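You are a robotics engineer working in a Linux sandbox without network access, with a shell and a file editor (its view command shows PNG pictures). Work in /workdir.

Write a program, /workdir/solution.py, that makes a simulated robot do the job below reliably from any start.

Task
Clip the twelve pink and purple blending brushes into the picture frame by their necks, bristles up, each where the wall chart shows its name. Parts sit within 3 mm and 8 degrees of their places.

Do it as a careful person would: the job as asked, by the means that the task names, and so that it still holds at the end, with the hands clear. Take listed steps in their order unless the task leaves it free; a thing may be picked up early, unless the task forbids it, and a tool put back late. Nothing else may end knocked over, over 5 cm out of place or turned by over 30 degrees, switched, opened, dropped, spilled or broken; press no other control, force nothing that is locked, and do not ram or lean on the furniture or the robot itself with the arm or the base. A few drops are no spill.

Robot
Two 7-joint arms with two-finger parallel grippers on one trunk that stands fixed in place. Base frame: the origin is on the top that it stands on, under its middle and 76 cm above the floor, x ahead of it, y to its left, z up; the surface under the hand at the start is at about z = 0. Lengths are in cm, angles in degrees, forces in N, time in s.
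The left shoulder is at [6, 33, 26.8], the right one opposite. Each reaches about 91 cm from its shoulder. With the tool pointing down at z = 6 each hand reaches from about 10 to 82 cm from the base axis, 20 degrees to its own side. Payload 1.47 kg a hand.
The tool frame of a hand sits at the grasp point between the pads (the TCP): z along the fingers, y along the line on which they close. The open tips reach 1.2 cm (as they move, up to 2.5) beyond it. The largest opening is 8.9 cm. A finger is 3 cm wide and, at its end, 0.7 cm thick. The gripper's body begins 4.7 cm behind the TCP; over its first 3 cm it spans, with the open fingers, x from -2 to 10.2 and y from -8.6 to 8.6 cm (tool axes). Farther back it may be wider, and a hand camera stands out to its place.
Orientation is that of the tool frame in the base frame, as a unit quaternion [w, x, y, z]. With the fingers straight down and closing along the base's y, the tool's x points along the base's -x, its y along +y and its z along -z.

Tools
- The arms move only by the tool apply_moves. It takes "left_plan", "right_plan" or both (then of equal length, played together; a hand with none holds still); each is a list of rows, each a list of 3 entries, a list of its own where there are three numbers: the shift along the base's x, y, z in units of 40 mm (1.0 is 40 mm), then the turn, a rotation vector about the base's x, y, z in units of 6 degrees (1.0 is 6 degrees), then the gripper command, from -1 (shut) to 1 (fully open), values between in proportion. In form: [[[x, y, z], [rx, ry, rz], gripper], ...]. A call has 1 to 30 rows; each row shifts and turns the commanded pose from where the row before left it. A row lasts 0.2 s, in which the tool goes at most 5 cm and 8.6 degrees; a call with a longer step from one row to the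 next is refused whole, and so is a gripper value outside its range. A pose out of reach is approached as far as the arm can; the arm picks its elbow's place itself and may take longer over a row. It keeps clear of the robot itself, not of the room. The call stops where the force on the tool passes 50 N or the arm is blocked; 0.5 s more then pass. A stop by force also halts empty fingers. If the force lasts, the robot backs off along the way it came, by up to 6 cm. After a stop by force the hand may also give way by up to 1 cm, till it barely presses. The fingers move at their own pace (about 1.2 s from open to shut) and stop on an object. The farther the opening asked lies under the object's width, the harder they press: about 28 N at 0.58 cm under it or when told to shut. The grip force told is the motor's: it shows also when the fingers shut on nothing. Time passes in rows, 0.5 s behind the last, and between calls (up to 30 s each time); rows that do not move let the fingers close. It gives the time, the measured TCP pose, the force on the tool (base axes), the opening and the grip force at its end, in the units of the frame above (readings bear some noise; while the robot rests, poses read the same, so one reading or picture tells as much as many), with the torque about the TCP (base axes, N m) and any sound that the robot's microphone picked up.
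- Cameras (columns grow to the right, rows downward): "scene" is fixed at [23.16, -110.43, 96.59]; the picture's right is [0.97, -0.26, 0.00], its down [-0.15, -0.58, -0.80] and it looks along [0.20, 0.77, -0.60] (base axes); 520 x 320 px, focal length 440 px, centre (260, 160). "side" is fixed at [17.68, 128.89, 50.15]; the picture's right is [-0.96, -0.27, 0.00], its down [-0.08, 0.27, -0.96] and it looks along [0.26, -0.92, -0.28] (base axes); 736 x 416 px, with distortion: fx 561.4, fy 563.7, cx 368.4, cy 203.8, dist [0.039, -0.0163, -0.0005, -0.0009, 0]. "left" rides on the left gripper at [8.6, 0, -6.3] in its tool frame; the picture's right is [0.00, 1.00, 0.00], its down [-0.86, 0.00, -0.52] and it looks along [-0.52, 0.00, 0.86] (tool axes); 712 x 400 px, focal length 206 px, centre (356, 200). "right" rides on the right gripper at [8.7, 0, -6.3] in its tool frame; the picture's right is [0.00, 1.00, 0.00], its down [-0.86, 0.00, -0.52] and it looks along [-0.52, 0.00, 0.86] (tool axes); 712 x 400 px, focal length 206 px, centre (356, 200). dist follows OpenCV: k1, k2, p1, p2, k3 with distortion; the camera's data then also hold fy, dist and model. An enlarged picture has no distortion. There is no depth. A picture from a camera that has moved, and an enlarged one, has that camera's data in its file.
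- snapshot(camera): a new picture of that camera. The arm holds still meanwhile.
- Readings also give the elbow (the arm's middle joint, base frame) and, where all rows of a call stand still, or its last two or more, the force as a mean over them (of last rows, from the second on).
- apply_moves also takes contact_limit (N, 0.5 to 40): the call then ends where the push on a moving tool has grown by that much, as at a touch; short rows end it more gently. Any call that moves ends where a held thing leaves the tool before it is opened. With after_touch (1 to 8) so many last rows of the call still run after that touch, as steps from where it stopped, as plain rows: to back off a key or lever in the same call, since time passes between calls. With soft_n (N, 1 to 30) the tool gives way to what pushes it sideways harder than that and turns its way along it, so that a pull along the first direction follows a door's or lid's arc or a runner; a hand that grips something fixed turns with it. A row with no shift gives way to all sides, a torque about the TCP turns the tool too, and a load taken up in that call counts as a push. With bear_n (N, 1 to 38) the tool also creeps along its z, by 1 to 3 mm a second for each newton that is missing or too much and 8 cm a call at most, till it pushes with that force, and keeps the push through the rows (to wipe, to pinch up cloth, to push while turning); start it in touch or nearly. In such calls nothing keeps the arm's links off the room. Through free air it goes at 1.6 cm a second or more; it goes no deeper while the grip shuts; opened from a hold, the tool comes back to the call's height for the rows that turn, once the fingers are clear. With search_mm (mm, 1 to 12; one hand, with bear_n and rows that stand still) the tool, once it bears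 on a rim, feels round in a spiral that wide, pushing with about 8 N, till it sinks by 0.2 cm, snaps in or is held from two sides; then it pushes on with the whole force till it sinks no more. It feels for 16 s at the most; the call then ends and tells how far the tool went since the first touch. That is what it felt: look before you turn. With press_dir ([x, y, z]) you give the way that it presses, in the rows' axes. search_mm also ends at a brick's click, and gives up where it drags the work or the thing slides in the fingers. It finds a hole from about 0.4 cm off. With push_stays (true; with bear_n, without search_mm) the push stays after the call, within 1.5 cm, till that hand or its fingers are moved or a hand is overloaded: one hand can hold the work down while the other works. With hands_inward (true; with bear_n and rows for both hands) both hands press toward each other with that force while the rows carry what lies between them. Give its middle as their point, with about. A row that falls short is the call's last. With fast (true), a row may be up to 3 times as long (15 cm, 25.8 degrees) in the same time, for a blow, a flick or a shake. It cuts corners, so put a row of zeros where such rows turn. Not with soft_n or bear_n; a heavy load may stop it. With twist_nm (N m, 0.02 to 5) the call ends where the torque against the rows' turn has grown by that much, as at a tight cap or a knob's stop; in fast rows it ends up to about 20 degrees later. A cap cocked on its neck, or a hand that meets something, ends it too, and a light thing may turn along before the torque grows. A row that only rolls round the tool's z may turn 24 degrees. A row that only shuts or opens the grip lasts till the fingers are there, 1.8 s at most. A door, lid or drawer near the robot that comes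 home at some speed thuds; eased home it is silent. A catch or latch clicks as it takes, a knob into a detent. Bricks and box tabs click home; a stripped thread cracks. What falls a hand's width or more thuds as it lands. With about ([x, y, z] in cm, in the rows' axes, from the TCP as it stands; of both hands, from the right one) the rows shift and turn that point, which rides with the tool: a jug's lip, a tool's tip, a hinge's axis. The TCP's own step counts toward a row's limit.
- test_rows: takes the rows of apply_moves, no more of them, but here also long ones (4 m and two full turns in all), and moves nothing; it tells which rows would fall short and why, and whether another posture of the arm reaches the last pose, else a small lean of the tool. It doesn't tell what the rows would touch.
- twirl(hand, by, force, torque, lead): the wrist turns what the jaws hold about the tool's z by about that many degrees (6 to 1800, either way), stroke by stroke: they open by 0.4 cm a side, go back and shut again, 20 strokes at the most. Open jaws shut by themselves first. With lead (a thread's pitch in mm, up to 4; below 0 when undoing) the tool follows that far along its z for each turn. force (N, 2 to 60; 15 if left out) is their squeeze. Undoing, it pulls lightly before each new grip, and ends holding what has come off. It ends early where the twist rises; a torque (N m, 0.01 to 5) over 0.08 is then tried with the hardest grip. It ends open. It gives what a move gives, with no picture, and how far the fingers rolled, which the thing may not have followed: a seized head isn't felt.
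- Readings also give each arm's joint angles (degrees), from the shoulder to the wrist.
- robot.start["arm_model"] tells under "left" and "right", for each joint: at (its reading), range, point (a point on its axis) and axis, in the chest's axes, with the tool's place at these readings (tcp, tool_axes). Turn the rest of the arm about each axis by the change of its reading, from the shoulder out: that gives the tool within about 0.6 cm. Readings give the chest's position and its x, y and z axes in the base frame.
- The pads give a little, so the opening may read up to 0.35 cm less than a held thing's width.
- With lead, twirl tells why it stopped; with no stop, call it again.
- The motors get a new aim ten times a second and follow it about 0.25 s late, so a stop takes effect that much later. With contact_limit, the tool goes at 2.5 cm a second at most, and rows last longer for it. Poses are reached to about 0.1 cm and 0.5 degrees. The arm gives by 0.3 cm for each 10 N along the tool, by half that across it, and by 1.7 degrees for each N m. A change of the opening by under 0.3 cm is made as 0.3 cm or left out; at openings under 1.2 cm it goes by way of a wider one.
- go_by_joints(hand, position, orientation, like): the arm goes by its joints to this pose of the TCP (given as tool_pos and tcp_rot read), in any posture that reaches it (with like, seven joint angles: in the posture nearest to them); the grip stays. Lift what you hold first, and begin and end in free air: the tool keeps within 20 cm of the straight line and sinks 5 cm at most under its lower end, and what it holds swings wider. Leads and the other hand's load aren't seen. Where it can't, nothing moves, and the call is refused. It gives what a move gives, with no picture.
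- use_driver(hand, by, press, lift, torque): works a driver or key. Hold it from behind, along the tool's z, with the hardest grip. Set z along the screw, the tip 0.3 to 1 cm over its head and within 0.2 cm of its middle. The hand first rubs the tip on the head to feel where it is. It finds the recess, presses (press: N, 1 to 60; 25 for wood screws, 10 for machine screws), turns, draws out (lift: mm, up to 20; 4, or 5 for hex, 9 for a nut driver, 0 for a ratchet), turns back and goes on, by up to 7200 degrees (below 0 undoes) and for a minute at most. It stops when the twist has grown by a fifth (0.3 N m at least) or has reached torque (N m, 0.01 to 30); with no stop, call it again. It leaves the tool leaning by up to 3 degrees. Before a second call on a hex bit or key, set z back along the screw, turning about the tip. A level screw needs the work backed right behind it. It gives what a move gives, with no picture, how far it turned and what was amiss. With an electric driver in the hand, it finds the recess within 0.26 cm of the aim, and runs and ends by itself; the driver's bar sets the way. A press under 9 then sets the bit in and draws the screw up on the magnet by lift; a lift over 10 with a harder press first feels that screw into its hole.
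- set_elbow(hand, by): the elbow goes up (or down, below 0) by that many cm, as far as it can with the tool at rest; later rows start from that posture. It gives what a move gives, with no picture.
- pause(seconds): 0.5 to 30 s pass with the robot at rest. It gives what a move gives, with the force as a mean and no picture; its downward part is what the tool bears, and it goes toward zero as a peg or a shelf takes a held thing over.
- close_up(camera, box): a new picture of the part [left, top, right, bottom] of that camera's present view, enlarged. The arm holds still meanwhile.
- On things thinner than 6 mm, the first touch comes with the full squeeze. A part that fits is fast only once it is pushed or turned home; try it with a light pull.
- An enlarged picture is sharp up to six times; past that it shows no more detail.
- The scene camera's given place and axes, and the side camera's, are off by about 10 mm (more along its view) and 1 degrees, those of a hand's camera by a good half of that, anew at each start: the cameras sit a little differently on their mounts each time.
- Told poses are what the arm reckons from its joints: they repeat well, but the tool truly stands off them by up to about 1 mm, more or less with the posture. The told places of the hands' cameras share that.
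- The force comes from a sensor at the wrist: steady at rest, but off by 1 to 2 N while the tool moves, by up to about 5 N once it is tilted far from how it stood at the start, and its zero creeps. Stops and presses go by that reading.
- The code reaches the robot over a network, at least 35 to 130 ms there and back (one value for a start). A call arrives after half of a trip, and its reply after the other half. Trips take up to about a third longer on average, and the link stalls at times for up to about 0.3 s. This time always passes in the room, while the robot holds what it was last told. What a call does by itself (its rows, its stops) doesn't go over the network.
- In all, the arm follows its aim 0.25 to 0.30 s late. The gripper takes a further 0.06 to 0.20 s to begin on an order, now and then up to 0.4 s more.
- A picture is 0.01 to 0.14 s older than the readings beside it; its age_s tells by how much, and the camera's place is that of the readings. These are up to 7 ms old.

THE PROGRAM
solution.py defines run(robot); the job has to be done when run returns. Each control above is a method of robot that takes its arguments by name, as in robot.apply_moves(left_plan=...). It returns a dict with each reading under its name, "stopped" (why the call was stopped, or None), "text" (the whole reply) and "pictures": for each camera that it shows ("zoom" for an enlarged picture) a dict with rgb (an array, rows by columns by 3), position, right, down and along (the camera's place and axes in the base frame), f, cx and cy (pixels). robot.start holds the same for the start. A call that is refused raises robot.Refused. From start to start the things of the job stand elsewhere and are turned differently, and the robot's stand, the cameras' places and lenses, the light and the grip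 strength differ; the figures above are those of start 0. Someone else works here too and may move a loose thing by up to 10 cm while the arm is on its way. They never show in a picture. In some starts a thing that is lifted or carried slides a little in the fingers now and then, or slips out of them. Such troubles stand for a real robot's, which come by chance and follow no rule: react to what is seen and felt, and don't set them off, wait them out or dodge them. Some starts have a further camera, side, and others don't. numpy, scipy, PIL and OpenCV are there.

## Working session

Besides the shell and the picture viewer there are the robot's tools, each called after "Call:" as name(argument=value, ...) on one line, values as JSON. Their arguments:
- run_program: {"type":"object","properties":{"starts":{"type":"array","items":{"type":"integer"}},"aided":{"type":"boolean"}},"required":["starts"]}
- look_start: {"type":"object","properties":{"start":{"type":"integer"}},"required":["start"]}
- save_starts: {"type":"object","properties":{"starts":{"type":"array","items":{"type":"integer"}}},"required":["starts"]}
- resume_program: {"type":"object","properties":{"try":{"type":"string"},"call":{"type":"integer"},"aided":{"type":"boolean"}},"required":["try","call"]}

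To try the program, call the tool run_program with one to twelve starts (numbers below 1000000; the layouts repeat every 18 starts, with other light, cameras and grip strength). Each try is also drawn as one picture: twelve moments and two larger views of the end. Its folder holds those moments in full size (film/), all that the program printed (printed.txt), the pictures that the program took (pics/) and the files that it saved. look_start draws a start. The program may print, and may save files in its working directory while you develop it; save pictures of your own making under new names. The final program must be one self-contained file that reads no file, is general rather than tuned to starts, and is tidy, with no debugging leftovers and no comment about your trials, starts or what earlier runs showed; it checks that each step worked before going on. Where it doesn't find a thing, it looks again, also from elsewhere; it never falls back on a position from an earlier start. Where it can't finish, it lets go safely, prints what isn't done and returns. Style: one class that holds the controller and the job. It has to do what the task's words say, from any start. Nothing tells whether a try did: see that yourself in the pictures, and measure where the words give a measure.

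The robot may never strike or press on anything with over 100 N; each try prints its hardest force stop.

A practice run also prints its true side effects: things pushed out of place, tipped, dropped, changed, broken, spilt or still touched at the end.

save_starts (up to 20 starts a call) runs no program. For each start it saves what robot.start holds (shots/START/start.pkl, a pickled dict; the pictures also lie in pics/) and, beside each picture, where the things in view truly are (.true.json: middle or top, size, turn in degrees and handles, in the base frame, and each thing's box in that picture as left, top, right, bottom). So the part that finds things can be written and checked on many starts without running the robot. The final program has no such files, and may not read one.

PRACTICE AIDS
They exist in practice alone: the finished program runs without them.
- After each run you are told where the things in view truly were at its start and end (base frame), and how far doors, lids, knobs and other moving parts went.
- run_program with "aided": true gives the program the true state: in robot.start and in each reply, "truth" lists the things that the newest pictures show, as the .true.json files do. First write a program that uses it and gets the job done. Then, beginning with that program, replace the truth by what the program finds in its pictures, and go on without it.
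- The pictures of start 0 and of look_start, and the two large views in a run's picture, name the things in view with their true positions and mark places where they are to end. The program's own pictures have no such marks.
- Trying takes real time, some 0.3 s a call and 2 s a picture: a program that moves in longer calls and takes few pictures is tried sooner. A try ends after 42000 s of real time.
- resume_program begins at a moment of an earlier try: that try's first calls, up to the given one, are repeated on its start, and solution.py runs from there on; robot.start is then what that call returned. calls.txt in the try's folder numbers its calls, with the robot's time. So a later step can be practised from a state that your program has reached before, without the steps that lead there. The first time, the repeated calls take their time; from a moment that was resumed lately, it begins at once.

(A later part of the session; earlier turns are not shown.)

```bash
cd /workdir; cat src/1_head.py src/2_control.py
```

```text
"""Clips twelve labelled blending brushes into a picture frame, in the order of the wall chart.

Lengths are in cm and angles in degrees. A pose is [x, y, z, yaw, pitch, roll]. A brush's own x runs
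along its middle line toward its head, its z the way of its bristles. A clip's own y runs from its
mouth to its back. A tool with no pitch or roll points straight down, with its camera behind it.
"""
from itertools import product
from types import SimpleNamespace

import cv2
import numpy as np
from scipy.interpolate import PchipInterpolator
from scipy.optimize import least_squares, linear_sum_assignment
from scipy.spatial.transform import Rotation

SIDE = {'left': 1, 'right': -1}
OTHER = {'left': 'right', 'right': 'left'}
DOWN = np.diag([-1.0, 1.0, -1.0])
WIDE_OPEN = 8.88
FINGER_TIP = 2.5          # how far nearly shut fingers reach past the TCP
FINGER_THICKNESS = 0.75
TIP_HEIGHT = 0.14         # height of the fingertips above what a brush lies on when it is taken
OVER_RIM = 1.15           # how much higher they stay on an upright head, so that they clear the frame's rim
PICTURE = np.array([712, 400])
CAMERA_PLACE = np.array([8.65, 0, -6.3])
CAMERA_AXES = np.array([[0, 1, 0], [-0.856, 0, -0.517], [-0.517, 0, 0.856]]).T
CRUISE = 12.0             # heights of the TCP for an empty hand, for carrying and for a change of posture
CARRY = 8.8
HIGH = 21.0
SPAN = 62.0               # how far from its shoulder a hand works with ease
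MEETING = (42.0, 20.0)    # how far ahead and how high the hands meet to pass a brush
VIEWING = (5.5, 3.5)      # how far the tool is drawn back and shifted from a grasp to see a brush steeply
LETTER = 16               # height in pixels at which lettering is compared

# Sections of handle and neck: place along the brush, half width, half thickness, height of the middle.
HANDLE = np.array([
    [-7.46, 0.00, 0.00, 0.10], [-7.38, 0.29, 0.13, 0.09], [-7.14, 0.47, 0.24, 0.07], [-6.48, 0.70, 0.38, 0.03],
    [-5.44, 0.87, 0.53, 0.01], [-4.19, 0.95, 0.59, 0.00], [-2.94, 0.92, 0.58, 0.00], [-1.94, 0.79, 0.50, 0.00],
    [-0.94, 0.61, 0.40, 0.00], [0.06, 0.44, 0.31, 0.00], [1.26, 0.33, 0.25, 0.00], [2.46, 0.28, 0.24, 0.00],
    [3.60, 0.30, 0.25, 0.00]])
# Sections of the head: height, half length, half width.
HEAD = np.array([
    [-0.58, 0.00, 0.00], [-0.53, 0.85, 0.55], [-0.32, 1.48, 0.92], [-0.02, 1.73, 1.13], [0.19, 1.84, 1.17],
    [0.42, 1.79, 1.15], [0.65, 1.68, 1.12], [1.26, 1.72, 1.18], [1.62, 1.42, 0.98], [1.86, 0.00, 0.00]])
HEAD_MIDDLE = 5.62
BRUSH_AXIS = 0.58         # height of a lying brush's middle line
NECK = 3.13               # the place along the brush that sits in the clip
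GRIP = -3.7               # the place along the brush where it is held for clipping

LEVEL = np.array([1, 1, 0, 10, 0, 0])     # how far a fit may move a brush whose height and tilt are known
FREE = np.array([1, 1, 1, 10, 10, 20])    # and one that may lie in any way

# Grasps: the place along the brush, and the yaw and pitch of the tool against it.
CLIPPING_GRASPS = [(GRIP, 180, 0), (GRIP - 0.5, 180, 0), (GRIP + 0.4, 180, 0)]
NUDGING_GRASPS = [(-1.5, 180, 0), (HEAD_MIDDLE, 0, 0)]
OTHER_GRASPS = list(product([1.0, 1.8, 0.0, -1.5, -4.4, -6.0, HEAD_MIDDLE], [180, 0], [0, 20, -20, 35, 50]))

# Poses of the left hand for calibrating its camera, mirrored for the right one: x, y, z, yaw, pitch.
SURVEY = [(32, 28, 22, 180, 31), (30, 28, 20, 180, 0), (28, 26, 16, 180, -25), (28, 26, 12, 180, 15),
          (32, 28, 16, 110, 0), (36, 26, 18, -105, 10)]

FRAME_INSIDE = (30.6, 25.0)
BACKING = 0.9             # height of the frame's backing
RIM = 2.0                 # height of the frame's rim
RIM_WIDTH = 6.5
# The line of a clip's tongue from its lip to its back: place across the clip, height above the backing.
TONGUE = np.array([[-0.88, 0.79], [-0.7, 0.69], [-0.45, 0.74], [-0.1, 0.86], [0.45, 0.9], [0.62, 0.87]])
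MOUTH = -1.65             # where the neck comes down, across from the middle of a clip's plate
UNDER_LIP = -0.95         # where it has passed the tip of the lip
SEAT = 0.17               # where the neck sits in the clip
ON_TONGUE = 0.64          # how much higher the neck lies on top of the tongue than under it
HOLD_DOWN = 18            # newtons with which the frame is held


def require(condition, trouble):
    if not condition:
        raise RuntimeError(trouble)


def without(things, *these):
    return [thing for thing in things if not any(thing is this for this in these)]


def wrap(angle):
    return (angle + 180) % 360 - 180


def difference(pose, other):
    return np.r_[pose[:3] - other[:3], wrap(pose[3:] - other[3:])]


def same_place(pose, other):
    return (np.abs(difference(pose, other)[[0, 1, 3]]) < [0.8, 0.8, 6]).all()


def turn(angles):
    return Rotation.from_euler('ZYX', angles, degrees=True).as_matrix()


def pose_of(position, matrix):
    return np.r_[position, Rotation.from_matrix(matrix).as_euler('ZYX', degrees=True)]


def to_base(pose, points):
    return np.asarray(points, float) @ turn(pose[3:]).T + pose[:3]


def to_local(pose, points):
    return (np.asarray(points, float) - pose[:3]) @ turn(pose[3:])


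def compose(pose, relative):
    """The pose that `relative`, given in the axes of `pose`, has in the base frame."""
    return pose_of(to_base(pose, relative[:3]), turn(pose[3:]) @ turn(relative[3:]))


def invert(pose):
    return pose_of(to_local(pose, [0, 0, 0]), turn(pose[3:]).T)


def about(pivot, angles):
    """The change of a pose that turns it about one of its own points."""
    return np.r_[pivot - turn(angles) @ pivot, angles]


def unrolled(pose):
    return np.r_[pose[:5], 0]


def varied(pose, along, across, up, yaw, pitch):
    """A pose under all combinations of these shifts and turns."""
    changes = np.array(list(product(along, across, up, yaw, pitch, [0])), float)
    return np.c_[to_base(unrolled(pose), changes[:, :3]), pose[3:] + changes[:, 3:]]


def raised(pose, height):
    return np.r_[pose[:2], height, pose[3:]]


def backed(tool, distance, ahead=0.0):
    """A tool's pose drawn back along its fingers, and shifted away from its camera's side."""
    return np.r_[to_base(tool, [ahead, 0, distance]), tool[3:]]


def grid(xs, ys, z):
    """Points of a level plane, with rows along x and columns along y."""
    return np.stack(np.broadcast_arrays(np.asarray(xs, float)[:, None], np.asarray(ys, float)[None], z), -1)


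def corners(xs, ys, zs):
    return np.array(list(product(xs, ys, zs)), float)


def unit(vectors):
    return vectors / np.maximum(np.linalg.norm(vectors, axis=-1, keepdims=True), 1e-9)


def half_width(along):
    head = 1.17 * np.sqrt(np.maximum(1 - ((along - HEAD_MIDDLE) / 1.85) ** 2, 0))
    return np.maximum(np.interp(along, HANDLE[:, 0], HANDLE[:, 1], 0, 0), head)


def rim_height(points):
    """The height of the frame above its backing at these points, which are given in its axes."""
    out = (np.abs(points[..., :2]) - np.array(FRAME_INSIDE) / 2).max(-1)
    return np.interp(out, [-0.05, 0, 1.75], [0, 0.28, RIM - BACKING])


def around(pose, length=7.9, width=1.6):
    """The corners of a box that holds a brush at this pose."""
    return to_base(pose, corners([-length, length], [-width, width], [-0.6, 1.9]))


def off_line(pose, points):
    """How far points are from the middle line of a brush at this pose, as seen from above."""
    x, y, _ = np.moveaxis(to_local(np.r_[pose[:4], 0, 0], points), -1, 0)
    return np.hypot(np.maximum(np.abs(x) - 6.5, 0), y)


def loose_brush(pose, quality, colour, tumbled=False):
    """What is known of a brush: how it lies, how well it is seen, how its label reads, and which grasps failed."""
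    return SimpleNamespace(pose=pose, quality=quality, colour=colour, tumbled=tumbled, reading=None, failed=[])


def brush_surface():
    """Points, normals and edges of a mesh of the brush in its own axes."""
    ring = np.linspace(0, 2 * np.pi, 32, endpoint=False)
    cos, sin = np.cos(ring), np.sin(ring)
    a = PchipInterpolator(np.arange(len(HANDLE)), HANDLE)(np.linspace(0.1, len(HANDLE) - 1, 60)).T[..., None]
    b = PchipInterpolator(np.arange(len(HEAD)), HEAD)(np.linspace(0.1, len(HEAD) - 1.1, 19)).T[..., None]
    parts = [np.stack(np.broadcast_arrays(a[0], a[1] * cos, a[3] + a[2] * sin), -1),
             np.stack(np.broadcast_arrays(HEAD_MIDDLE + b[1] * cos, b[2] * sin, b[0]), -1)]
    points = np.vstack(parts)
    normals = np.vstack([np.cross(np.roll(p, -1, 1) - np.roll(p, 1, 1), np.gradient(p, axis=0)) for p in parts])
    index = np.arange(points.size // 3).reshape(-1, len(ring))
    rings = np.delete(index[:-1], len(parts[0]) - 1, 0).ravel()
    edges = np.r_[np.c_[index.ravel(), np.roll(index, -1, 1).ravel()], np.c_[rings, rings + len(ring)]]
    return points.reshape(-1, 3), unit(normals).reshape(-1, 3), edges


def clip_edges():
    """Points on the edges of a clip's tongue and plate in its own axes, and the directions of these edges."""
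    arc, across = np.radians(np.linspace(15, 165, 9)), np.linspace(*TONGUE[[0, -1], 0], 16)
    lines = [np.c_[0.32 * np.cos(arc), TONGUE[0] + np.sin(arc)[:, None] * [-0.2, 0.19]],
             np.linspace([-0.27, 0.87, 0.63], [0.27, 0.87, 0.63], 6)]
    for side in (1, -1):
        lines += [np.c_[np.full(16, 0.32 * side), across, np.interp(across, *TONGUE.T)],
                  np.linspace([1.2 * side, -0.65, 0.18], [1.2 * side, 0.65, 0.18], 12)]
        lines += [np.linspace([0.5 * side, y, 0.18], [1.08 * side, y, 0.18], 5) for y in (-0.77, 0.77)]
    return np.vstack(lines), unit(np.vstack([np.gradient(line, axis=0) for line in lines]))


def frame_edge(depths):
    """Points at these distances outside the frame's inner edge, in its axes: one row for each distance."""
    share = np.linspace(-1, 1, 100)
    edge = np.r_[share + 1j, share - 1j, 1j * share + 1, 1j * share - 1]
    edge = edge.real * FRAME_INSIDE[0] / 2 + 1j * edge.imag * FRAME_INSIDE[1] / 2
    ring = edge + np.array(depths)[:, None] * np.repeat([1j, -1j, 1, -1], 100)
    return np.dstack([ring.real, ring.imag, np.zeros(ring.shape)])


SURFACE, NORMALS, EDGES = brush_surface()
CLIP_POINTS, CLIP_DIRECTIONS = clip_edges()
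CELL = 0.2                # the map of the table: its step and its points
TABLE = grid(np.arange(5, 80, CELL), np.arange(-65, 65, CELL), 1.2)


class BrushRack:
    """The controller of both arms and the job that they do."""

    def __init__(self, robot):
        self.robot = robot
        self.now = dict(robot.start)
        self.grip = {hand: WIDE_OPEN for hand in SIDE}
        self.mount = {hand: np.zeros(6) for hand in SIDE}
        self.names = []           # the name that the chart shows for each clip
        self.frame = None         # pose of the frame's inside
        self.clips = []           # poses of the clips in the frame's axes, in the chart's order
        self.free = None          # map of the distance to the nearest thing on the table
        self.brushes = []         # the brushes that lie loose
        self.legible = 1.0        # the likeness to a name that a label has when it gives that name
        self.clipped = set()      # the clips whose brushes sit in them
        self.last_seen = []       # the brush for each clip as it was last seen or held
        self.carried = None       # the brush in hand
        self.holder = None        # the hand that holds the frame down, and the row that it holds it for

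    # ---------------------------------------------------------------- moving

    def call(self, name, **arguments):
        """Calls one of the robot's tools, keeps the readings, and makes sure that a carried brush is still there."""
        reply = getattr(self.robot, name)(**arguments)
        self.now.update(reply)
        brush = self.carried
        if brush:
            brush.pose = compose(self.pose(brush.hand), brush.held)
            if 'left the tool' in str(reply['stopped']) or self.now[brush.hand + '_opening'] < 0.25:
                self.carried = None
                raise RuntimeError('the brush slipped out of the fingers')
        return reply

    def pose(self, hand):
        w, x, y, z = self.now[hand + '_tcp_rot']
        return pose_of(self.now[hand + '_tool_pos'], Rotation.from_quat([x, y, z, w]).as_matrix() @ DOWN)

    def row(self, hand, shift=(0, 0, 0), spin=(0, 0, 0)):
        return [[float(v) / 4 for v in shift], [float(v) / 6 for v in spin], 2 * self.grip[hand] / WIDE_OPEN - 1]

    def rows(self, hand, poses, stride, swing):
        """Rows that lead through these poses in steps of at most `stride` cm and `swing` degrees."""
        rows, here = [], self.pose(hand)
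        for goal in poses:
            change = difference(goal, here)
            count = int(np.ceil(max(np.linalg.norm(change[:3]) / stride, np.abs(change[3:]).sum() / swing) - 0.01))
            for _ in range(count):
                after = here + change / count
                spin = Rotation.from_matrix(turn(after[3:]) @ turn(here[3:]).T).as_rotvec(degrees=True)
                rows.append(self.row(hand, after[:3] - here[:3], spin))
                here = after
        return rows or [self.row(hand)]

    def move(self, hand, *poses, stride=4.0, **options):
        """Goes through these poses. False if the hand was stopped or fell short."""
        rows = self.rows(hand, poses, stride, 8.0)
        for first in range(0, len(rows), 30):
            if self.call('apply_moves', **{hand + '_plan': rows[first:first + 30]}, **options)['stopped']:
                return False
        miss = np.abs(difference(poses[-1], self.pose(hand)))
        return miss[:3].max() < 0.6 and miss[3:].max() < 3

    def reaches(self, hand, *poses):
        return 'fall short' not in self.robot.test_rows(**{hand + '_plan': self.rows(hand, poses, 25, 45)})['text']

    def set_grip(self, hand, opening):
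        self.grip[hand] = float(np.clip(opening, 0, WIDE_OPEN))
        self.call('apply_moves', **{hand + '_plan': [self.row(hand)]})
        return self.now[hand + '_opening']

    def rise(self, hand, height):
        """Goes up to a height; near its shoulder the hand may have to move ahead for that."""
        for ahead in (0, 0, 3, 6):
            pose = self.pose(hand)
            if pose[2] < height - 1.4:
                self.move(hand, raised(pose, height) + [ahead, 0, 0, 0, 0, 0], stride=2.5)
        return self.pose(hand)[2] > height - 1.4

    def shoulder(self, hand):
        return np.array(self.robot.start['arm_model'][hand]['point'][0][:2])

    def bearing(self, hand, place):
        x, y = place[:2] - self.shoulder(hand)
        return np.degrees(np.arctan2(y, x))

    def joint_sense(self, hand):
        return np.sign(self.robot.start['arm_model'][hand]['axis'][0][2])

    def route(self, hand, goal, height):
        """Poses that lead up to `height`, across and down to the goal, turning the way that the wrist allows."""
        start, end = (raised(pose, max(pose[2], height)) for pose in (self.pose(hand), goal))
        change, sense = difference(end, start), self.joint_sense(hand)
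        wrist = self.now[hand + '_joint angles'][6] + sense * (
            self.bearing(hand, end) - self.bearing(hand, start) - change[3])
        if abs(wrist) > 185:
            change[3] += 360 * sense * np.sign(wrist)
        across = np.array([start, start + change / 2, end])
        if abs(change[3]) > 60:       # a wide turn needs room between the hand and its shoulder
            out = across[:, :2] - self.shoulder(hand)
            across[:, :2] += unit(out) * np.maximum(27 - np.linalg.norm(out, axis=1, keepdims=True), 0)
        return [start, *across, end, goal]

    def travel(self, hand, goal, height=CRUISE):
        """Goes to a pose over the top of what lies on the table, if need be in another posture of the arm."""
        if abs(self.now[hand + '_joint angles'][4]) > 40 and (np.abs(self.pose(hand)[4:]) < [40, 5]).all():
            self.attempt('Raising the elbow', self.call, 'set_elbow', hand=hand, by=20)
        route = self.route(hand, goal, height)
        if self.reaches(hand, *route):
            return self.move(hand, *route)
        bearing, sense = self.bearing(hand, goal), self.joint_sense(hand)
        upright = [sense * bearing, -10, 0, 130, 0, 60, np.clip(wrap(sense * (bearing - goal[3]) - 180), -170, 170)]
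        x, y, z, w = Rotation.from_matrix(turn(goal[3:]) @ DOWN).as_quat().tolist()
        try:
            self.rise(hand, HIGH)
            self.call('go_by_joints', hand=hand, position=raised(goal, max(goal[2], HIGH))[:3].tolist(),
                      orientation=[w, x, y, z], like=[float(angle) for angle in upright])
        except self.robot.Refused:
            return False
        return self.reaches(hand, goal) and self.move(hand, goal)

    def park(self, hand):
        """Takes an empty hand out of the other's way."""
        self.release_frame(hand)
        place = np.r_[self.shoulder(hand) + [27, 14 * SIDE[hand]], HIGH]
        if np.linalg.norm(self.pose(hand)[:3] - place) > 2:
            self.travel(hand, np.r_[place, self.bearing(hand, place) + 180, 0, 0])

    def make_room(self, hand, place):
        """Frees this hand for work at a place, and takes the other one away if it is near."""
        self.release_frame(hand)
        other = OTHER[hand]
        if SIDE[other] * (self.pose(other)[1] - place[1]) < (22 if self.holder else 30):
            self.park(other)

    def go_above(self, hand, place, height):
        """Brings a hand's camera to about this far above a place. False if it can't get there."""
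        self.make_room(hand, place)
        self.grip[hand] = WIDE_OPEN
        bearing, distance = self.bearing(hand, place), np.linalg.norm(place[:2] - self.shoulder(hand))
        reach = np.clip(distance, 31, 62)
        angles = [bearing + 180, 15 - np.degrees(np.arctan2(reach - distance, height)), 0]
        camera = np.r_[self.shoulder(hand), height] + turn([bearing, 0, 0]) @ [reach, 0, 0]
        return self.travel(hand, np.r_[camera - turn(angles) @ DOWN @ CAMERA_PLACE, angles])

    def look_at(self, hand, place, height):
        return self.snapshot(hand) if self.go_above(hand, place, height) else None
```

```bash
cd /workdir; cat src/3_vision.py
```

```text
    # ---------------------------------------------------------------- pictures

    def view_of(self, hand, picture):
        """A picture with its camera's data and the state of its hand."""
        view = SimpleNamespace(
            rgb=np.ascontiguousarray(picture['rgb']), f=picture['f'], centre=np.array([picture['cx'], picture['cy']]),
            position=np.array(picture['position']), axes=np.c_[picture['right'], picture['down'], picture['along']],
            tool=self.pose(hand), opening=self.now[hand + '_opening'], edges=None)
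        return self.correct(view, self.mount[hand])

    @staticmethod
    def correct(view, mount):
        """Allows for how the camera sits on its mount."""
        view.position = view.position + view.axes @ mount[:3]
        view.axes = view.axes @ Rotation.from_rotvec(mount[3:], degrees=True).as_matrix()
        return view

    def snapshot(self, hand):
        return self.view_of(hand, self.call('snapshot', camera=hand)['pictures'][hand])

    def close_up(self, hand, points):
        """An enlarged picture that takes in these points."""
        tool = self.pose(hand)
        camera = SimpleNamespace(position=to_base(tool, DOWN @ CAMERA_PLACE), axes=turn(tool[3:]) @ DOWN @ CAMERA_AXES,
                                 f=206, centre=PICTURE / 2)
        pixels = self.project(self.correct(camera, self.mount[hand]), points)
        low = np.clip(pixels.min(0) - 3, 0, PICTURE - 40)
        high = np.clip(pixels.max(0) + 3, low + 40, PICTURE)
        box = [int(value) for value in np.r_[low, high]]
        return self.view_of(hand, self.call('close_up', camera=hand, box=box)['pictures']['zoom'])

    @staticmethod
    def project(view, points):
        local = (points - view.position) @ view.axes
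        return view.centre + view.f * local[..., :2] / np.maximum(local[..., 2:], 0.01)

    @staticmethod
    def pick(image, pixels):
        pixels = pixels.astype(np.float32)
        return cv2.remap(image, pixels[..., 0], pixels[..., 1], cv2.INTER_LINEAR, borderMode=cv2.BORDER_REPLICATE)

    def sample(self, view, points):
        """The colours that a view shows at a two-dimensional array of points."""
        return self.pick(view.rgb.astype(np.float32), self.project(view, points))

    def visible(self, view, points, margin=0.0):
        """Which points lie within the picture and not behind the gripper."""
        pixels = self.project(view, points)
        inside = ((pixels > 2) & (pixels < np.array(view.rgb.shape[1::-1]) - 3)).all(-1)
        eye = to_local(view.tool, view.position)
        ray = to_local(view.tool, points) - eye
        ahead = np.maximum(ray[..., 0], 1e-3)
        near = (-1.5 - eye[0]) / ahead
        height, across = eye[2] + near * ray[..., 2], np.abs(eye[1] + near * ray[..., 1])
        tip = np.interp(view.opening, [2.5, 5, WIDE_OPEN], [FINGER_TIP, 2.25, 1.2]) + margin
        far = np.minimum(np.minimum((1.5 - eye[0]) / ahead, (eye[2] + tip) / np.maximum(-ray[..., 2], 1e-3)), 1)
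        between = np.abs(eye[1] + far * ray[..., 1]) < view.opening / 2 - margin
        beside = across > view.opening / 2 + 1.3 + 1.2 * (height + tip) + margin
        return inside & ((near > 1) | (height < -tip) | ((between | beside) & (height < 3.2)))

    @staticmethod
    def tints(image, blur):
        """Logarithms of the colours, with hue weighed above brightness so that shadows count for little."""
        logs = np.log(cv2.GaussianBlur(image.astype(np.float32), (0, 0), blur) + 12)
        grey = logs.mean(-1, keepdims=True)
        return 0.58 * grey + 1.6 * (logs - grey)

    def edge_field(self, image, blur, faint):
        """Thin edges as complex numbers of up to unit size, whose angle is twice that of their normal."""
        tints = self.tints(image, blur)
        field = (((cv2.Sobel(tints, -1, 1, 0) + 1j * cv2.Sobel(tints, -1, 0, 1)) / 8) ** 2).sum(-1)
        size, angle = np.abs(field).astype(np.float32), np.angle(field) / 2
        pixels = np.dstack(np.indices(size.shape)[::-1])
        step = np.dstack([np.cos(angle), np.sin(angle)])
        crest = (size >= self.pick(size, pixels + step)) & (size >= self.pick(size, pixels - step))
        field = crest * field / (size + faint ** 2)
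        return np.dstack([field.real, field.imag]).astype(np.float32)

    # ---------------------------------------------------------------- camera mounts

    def features(self, view):
        """Keypoints of the table in a view: their places, their rays in the camera's axes, their descriptors."""
        height, scale = view.position[2] - 1, 9
        span = np.arange(-1.5 * height, 1.5 * height, 1 / scale)
        points = grid(view.position[0] + span, view.position[1] + span, 1.0)
        mask = self.visible(view, points, 0.5) & (np.linalg.norm(points - view.position, axis=-1) < 1.9 * height)
        grey = self.sample(view, points).mean(-1).astype(np.uint8)
        sift = cv2.SIFT_create(1200, contrastThreshold=0.02, enable_precise_upscale=True)
        keys, descriptors = sift.detectAndCompute(grey, mask.astype(np.uint8))
        if len(keys) < 2:
            return None
        places = points[0, 0] + np.array([[key.pt[1], key.pt[0], 0] for key in keys]) / scale
        return places, unit((places - view.position) @ view.axes), descriptors

    def solve_mount(self, views):
        """The shift and turn of the camera that make the rays of matching keypoints meet; None if too few do."""
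        features = [self.features(view) for view in views]
        pairs = []
        for i, j in product(range(len(views)), repeat=2):
            if j < i and features[i] and features[j] and np.linalg.norm(views[i].position - views[j].position) > 3:
                (places, rays, a), (others, other_rays, b) = features[i], features[j]
                unlike = (a ** 2).sum(1)[:, None] + (b ** 2).sum(1) - 2 * a @ b.T
                unlike[np.linalg.norm(places[:, None] - others, axis=-1) > 5] = 1e6
                best, (first, second) = unlike.argmin(1), np.sort(unlike, 1)[:, :2].T
                mutual = unlike.argmin(0)[best] == np.arange(len(best))
                pairs += [(i, j, rays[k], other_rays[best[k]])
                          for k in np.flatnonzero(mutual & (first < 0.56 * second) & (first < 260 ** 2))]
        if len(pairs) < 100:
            return None
        i, j, rays, other_rays = map(np.array, zip(*pairs))
        axes, positions = np.array([view.axes for view in views]), np.array([view.position for view in views])

        def misses(mount):
            turned = axes @ Rotation.from_rotvec(mount[3:], degrees=True).as_matrix()
            places = positions + axes @ mount[:3]
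            a, b = np.einsum('nij,nj->ni', turned[i], rays), np.einsum('nij,nj->ni', turned[j], other_rays)
            base = places[j] - places[i]
            spread = np.sqrt((np.cross(a, base) ** 2 + np.cross(b, base) ** 2).sum(1))
            return np.r_[206 * (np.cross(a, b) * base).sum(1) / spread, 0.5 * mount]

        mount = np.zeros(6)
        for pixels in (3, 1, 0.4):
            mount = least_squares(misses, mount, loss='cauchy', f_scale=pixels).x
        return mount if (np.abs(misses(mount)) < 1).sum() > max(100, len(pairs) / 2) else None

    # ---------------------------------------------------------------- finding brushes

    def outline(self, view, pose):
        """Points and normals, in the brush's axes, of the outline that a brush at this pose shows."""
        eye = to_local(pose, view.position)
        facing = ((SURFACE - eye) * NORMALS).sum(1)
        a, b = EDGES[facing[EDGES[:, 0]] * facing[EDGES[:, 1]] < 0].T
        share = (facing[a] / (facing[a] - facing[b]))[:, None]
        points = SURFACE[a] + share * (SURFACE[b] - SURFACE[a])
        normals = NORMALS[a] + share * (NORMALS[b] - NORMALS[a])
        line = points[:, None] + unit(eye - points)[:, None] * np.arange(-2.4, 2.5, 0.4)[:, None]
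        inside = (np.hypot((line[..., 0] - HEAD_MIDDLE) / 1.62, line[..., 1] / 1.04) < 1) & (
            np.abs(line[..., 2] - 0.72) < 0.75)
        keep = np.flatnonzero(~inside.any(1) & self.visible(view, to_base(pose, points), 0.04))
        keep = keep[np.unique(np.round(points[keep] / 0.16), axis=0, return_index=True)[1]]
        return points[keep], normals[keep]

    def edge_support(self, view, poses, points, normals, coarse):
        """For each of these poses, how well each outline point lies on an edge that runs its way."""
        if view.edges is None:
            scale = view.f / np.linalg.norm(poses[0, :3] - view.position)
            field = self.edge_field(view.rgb, max(0.9, 0.04 * scale), 0.3 / max(scale, 10))
            view.edges = [cv2.GaussianBlur(field, (0, 0), blur) * blur * 2.5
                          for blur in (max(0.9, 0.05 * scale), max(1.1, 0.11 * scale))]
        turns = turn(poses[:, 3:]).transpose(0, 2, 1)
        found = self.pick(view.edges[coarse], self.project(view, points @ turns + poses[:, None, :3]))
        x, y = np.moveaxis(unit((normals @ turns @ view.axes)[..., :2]), -1, 0)
        return np.clip(found[..., 0] * (x * x - y * y) + found[..., 1] * 2 * x * y, -0.3, 1)

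    def scan(self, views, pose, poses, ends=0.0, head=1.0):
        """Of these poses, which are much like `pose`, the one that the views support best, and that support.

        ends is the added weight of edges across the brush, and head the weight of its head.
        """
        score = np.zeros(len(poses))
        for view in views:
            points, normals = self.outline(view, pose)
            if len(points) > 80:
                weights = (1 + ends * np.abs(normals[:, 0])) * np.where(points[:, 0] > 3.5, head, 1)
                score += self.edge_support(view, poses, points, normals, True) @ weights / weights.sum()
        return poses[score.argmax()], score.max()

    def fit(self, views, pose, freedom):
        """Draws a brush's outline onto the edges in the views. Gives the pose and the share of it on edges.

        freedom tells how far the pose may plausibly move: along, across, up, and in yaw, pitch and roll.
        """
        views = [view for view in views if len(self.outline(view, pose)[0]) > 80]
        tints = [self.tints(view.rgb, max(0.8, 0.025 * view.f / np.linalg.norm(pose[:3] - view.position)))
                 for view in views]
        if not views:
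            return pose, 0.0
        moved, steps = np.zeros(6), np.linspace(-1, 1, 21)
        tuft = 0.4 if freedom[5] else 0.01       # tufts differ in size, so they count only for the roll
        for reach in (0.3, 0.22, 0.16, 0.12, 0.12):
            rows, offsets, weights = [], [], []
            for view, image in zip(views, tints):
                points, normals = self.outline(view, pose)
                if len(points) < 20:
                    return pose, 0.0
                line = to_base(pose, points[:, None] + normals[:, None] * (reach * steps)[:, None])
                shades = self.pick(image, self.project(view, line))
                slope = np.gradient(shades, axis=1) * 10 / reach
                strength = np.linalg.norm(slope, axis=-1)
                crest = (strength > np.roll(strength, 1, 1)) & (strength >= np.roll(strength, -1, 1))
                inner = shades[:, np.maximum(np.arange(len(steps)) - round(0.7 / reach), 0)]
                on_label = (np.ptp(inner, axis=-1) < 0.5) & (inner.mean(-1) < shades.mean(-1).max(1)[:, None] - 0.25)
                unlikely = (on_label | (slope @ [0.5, -1, 0.5] > 0.2 * strength)) & (points[:, :1] < 3.7)
                merit = crest * strength / (strength + 1) * np.exp(-1.5 * steps ** 2) * (np.abs(steps) < 1)
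                merit *= np.where(unlikely, 0.1, 1)
                points, normals = np.array([points, normals]) @ turn([0, 0, pose[5]]).T
                rows.append(np.c_[normals, np.radians(np.cross(points, normals)[:, ::-1])])
                offsets.append(reach * steps[merit.argmax(1)])
                weights.append(np.minimum(merit.max(1), 0.4) * np.where(points[:, 0] > 3.65, tuft, 1))
            rows, offsets, weights = np.vstack(rows), np.concatenate(offsets), np.concatenate(weights)
            change, stiffness = np.zeros(6), (0.1 / np.maximum(freedom, 1e-4)) ** 2
            for _ in range(4):
                weighted = rows.T * weights / (1 + ((offsets - rows @ change) / (0.35 * reach)) ** 2)
                change = np.linalg.solve(weighted @ rows + np.diag(stiffness), weighted @ offsets - stiffness * moved)
            pose, moved = np.r_[to_base(unrolled(pose), change[:3]), pose[3:] + change[3:]], moved + change
        return pose, np.mean([self.quality(view, pose) for view in views])

    def quality(self, view, pose):
        """How well a brush at this pose lies on a view's edges, where its worst parts count most."""
        points, normals = self.outline(view, pose)
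        if len(points) < 20:
            return 0.0
        support = self.edge_support(view, pose[None], points, normals, False)[0]
        left = np.cross(to_local(pose, view.position) - points, normals)[:, 0] > 0
        part = np.digitize(points[:, 0], [-6.7, -1, 3.65]) * 2 + (left & (points[:, 0] > -6.7))
        shares = np.array([support[part == k].mean() for k in range(8) if (part == k).sum() > 3])
        return float(np.exp(np.log(np.maximum(shares, 0.03)).mean()) * min(len(shares) / 6, 1))

    def fit_level(self, view, pose, reach=0.9):
        """Refines the place and yaw of a brush that may lie up to `reach` farther along."""
        poses = varied(pose, np.arange(-reach, reach + 0.1, 0.15), np.arange(-0.36, 0.4, 0.12), [0], range(-3, 4), [0])
        return self.fit([view], self.scan([view], pose, poses, ends=1.5)[0], LEVEL)

    def colour(self, view, pose):
        """The colour of a brush's neck, as logarithms against what lies around it."""
        pose = unrolled(pose)
        neck = self.sample(view, to_base(pose, grid(np.linspace(-0.5, 2, 12), [-0.12, 0, 0.12], 0.0)))
        near = self.sample(view, to_base(pose, grid(np.arange(-12, 12.5), np.arange(-8, 8.5), 0.0))).reshape(-1, 3)
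        low, high = np.percentile(near.sum(1), [55, 90])
        white = np.median(near[(near.sum(1) >= low) & (near.sum(1) <= high)], 0)
        return np.log(np.median(neck, (0, 1)) / white + 0.05)

    def handles_in(self, view, middle, radius, widths):
        """Level poses at which a view shows the outline of a coloured handle near `middle`, the clearest first.

        widths gives the handle's half width at each of its sections.
        """
        scale = 5
        span = np.arange(-radius - 8, radius + 8, 0.5 / scale)
        points = grid(middle[0] + span, middle[1] + span, 1.0)
        field = self.edge_field(self.sample(view, points), 1.0, 0.03) * self.visible(view, points, 0.2)[..., None]
        field = cv2.GaussianBlur(field, (0, 0), 1.1)[::2, ::2] * 2.76
        along = np.r_[np.arange(-7.4, -6.9, 0.1), np.arange(-6.8, 3.5, 0.2)]
        width = np.interp(along, HANDLE[:, 0], widths)
        slope = np.gradient(width, along)
        edge, normals = np.r_[width + 1j * along, -width + 1j * along], np.r_[1 - 1j * slope, -1 - 1j * slope]
        weights = np.where(edge.imag > -0.5, 1.5, 1.0)
        best, heading = np.zeros(field.shape[:2], np.float32), np.zeros(field.shape[:2])
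        for yaw in range(0, 360, 3):
            spin = np.exp(-1j * np.radians(yaw))
            cells = np.round(edge * spin * scale) + 8 * scale * (1 + 1j)
            kernel = np.zeros((16 * scale + 1,) * 2, np.complex64)
            np.add.at(kernel, (cells.imag.astype(int), cells.real.astype(int)),
                      (normals * spin / np.abs(normals)) ** 2 * weights / weights.sum())
            score = sum(cv2.filter2D(field[..., k], -1, part, borderType=cv2.BORDER_CONSTANT)
                        for k, part in enumerate((kernel.real, kernel.imag)))
            heading[score > best] = yaw
            best = np.maximum(best, score)
        peaks = np.argwhere((best == cv2.dilate(best, np.ones((5, 5), np.uint8))) & (best > 0.3))
        poses = []
        for i, j in sorted(peaks, key=lambda peak: -best[tuple(peak)])[:120]:
            place = points[2 * i, 2 * j]
            pose = np.r_[self.on_ray(view, place, self.floor_at(place) + BRUSH_AXIS), heading[i, j], 0, 0]
            if np.abs(pose[:2] - middle[:2]).max() < radius and self.is_coloured(self.colour(view, pose)):
                poses.append(pose)
        return poses

    @staticmethod
    def on_ray(view, point, height):
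        """The point at this height that a view shows in the same place as `point`."""
        return view.position + (point - view.position) * (view.position[2] - height) / (view.position - point)[2]

    def distinct(self, brushes):
        """Of brushes that can't both be there, keeps the one that is seen better."""
        brushes = sorted(brushes, key=lambda brush: -brush.quality)
        return [b for k, b in enumerate(brushes) if not any(self.overlap(b.pose, a.pose) for a in brushes[:k])]

    def brushes_in(self, view, middle, radius):
        """The pink and purple brushes that a view shows lying flat within a square about `middle`."""
        found = []
        for pose in self.handles_in(view, middle, radius, HANDLE[:, 1]):
            if not any(brush.quality > 0.5 and self.overlap(pose, brush.pose) for brush in found):
                pose, quality = self.fit_level(view, pose)
                colour = self.colour(view, pose)
                if quality > 0.3 and self.is_coloured(colour):
                    found.append(loose_brush(pose, quality, colour))
        return self.distinct(found)

    def find_height(self, views, view, pose):
        """Of the heights and slopes at which a handle looks like this in one view, the best in all, and its support."""
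        ends, poses = to_base(pose, [[-5, 0, 0], [2, 0, 0]]), []
        for heights in product(np.arange(0.5, 4.6, 0.25), repeat=2):
            tail, neck = (self.on_ray(view, end, height) for end, height in zip(ends, heights))
            x, y, z = way = unit(neck - tail)
            poses.append(np.r_[(tail + neck) / 2 + 1.5 * way, np.degrees([np.arctan2(y, x), -np.arcsin(z)]), 45])
        return self.scan(views, np.r_[pose[:5], 45], np.array(poses), head=0.01)

    def tumbled_in(self, views, middle, radius):
        """The pink and purple brushes that views from several sides show near `middle`, however they lie."""
        rough = [self.find_height(views, view, pose) for view in views
                 for pose in self.handles_in(view, middle, radius, HANDLE[:, 1:3].mean(1))[:30]]
        found = []
        for pose, _ in sorted(rough, key=lambda option: -option[1])[:40]:
            if any(brush.quality > 0.45 and self.overlap(pose, brush.pose) for brush in found):
                continue
            rolled = [np.r_[pose[:5], roll] for roll in range(-150, 181, 30)]
            steps = np.array([-1, 0, 1])
            rolled = sorted((self.scan(views, start, varied(start, np.arange(-1.2, 1.3, 0.2), 0.15 * steps, 0.25 * steps,
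                                                            2 * steps, 3 * steps)) for start in rolled),
                            key=lambda option: -option[1])
            pose, quality = max((self.fit(views, start, FREE) for start, _ in rolled[:4]), key=lambda fit: fit[1])
            colour = np.median([self.colour(view, pose) for view in views], 0)
            if quality > 0.33 and self.is_coloured(colour):
                found.append(loose_brush(np.r_[pose[:3], wrap(pose[3:])], quality, colour, True))
        return self.distinct(found)

    @staticmethod
    def is_coloured(colour):
        """Tells a brush's neck from the black frame, the labels and shadows."""
        return colour.max() > -0.25 or np.ptp(colour) > 0.4

    @staticmethod
    def overlap(pose, other):
        """Whether two poses would put brushes largely in the same room."""
        x, y, z = to_local(unrolled(other), to_base(pose, corners(np.linspace(-7, 7, 15), [0], [0]))).T
        return (np.hypot(y, z) < np.where(np.abs(x) < 7.45, half_width(x) + 0.45, 0)).mean() > 0.35
```

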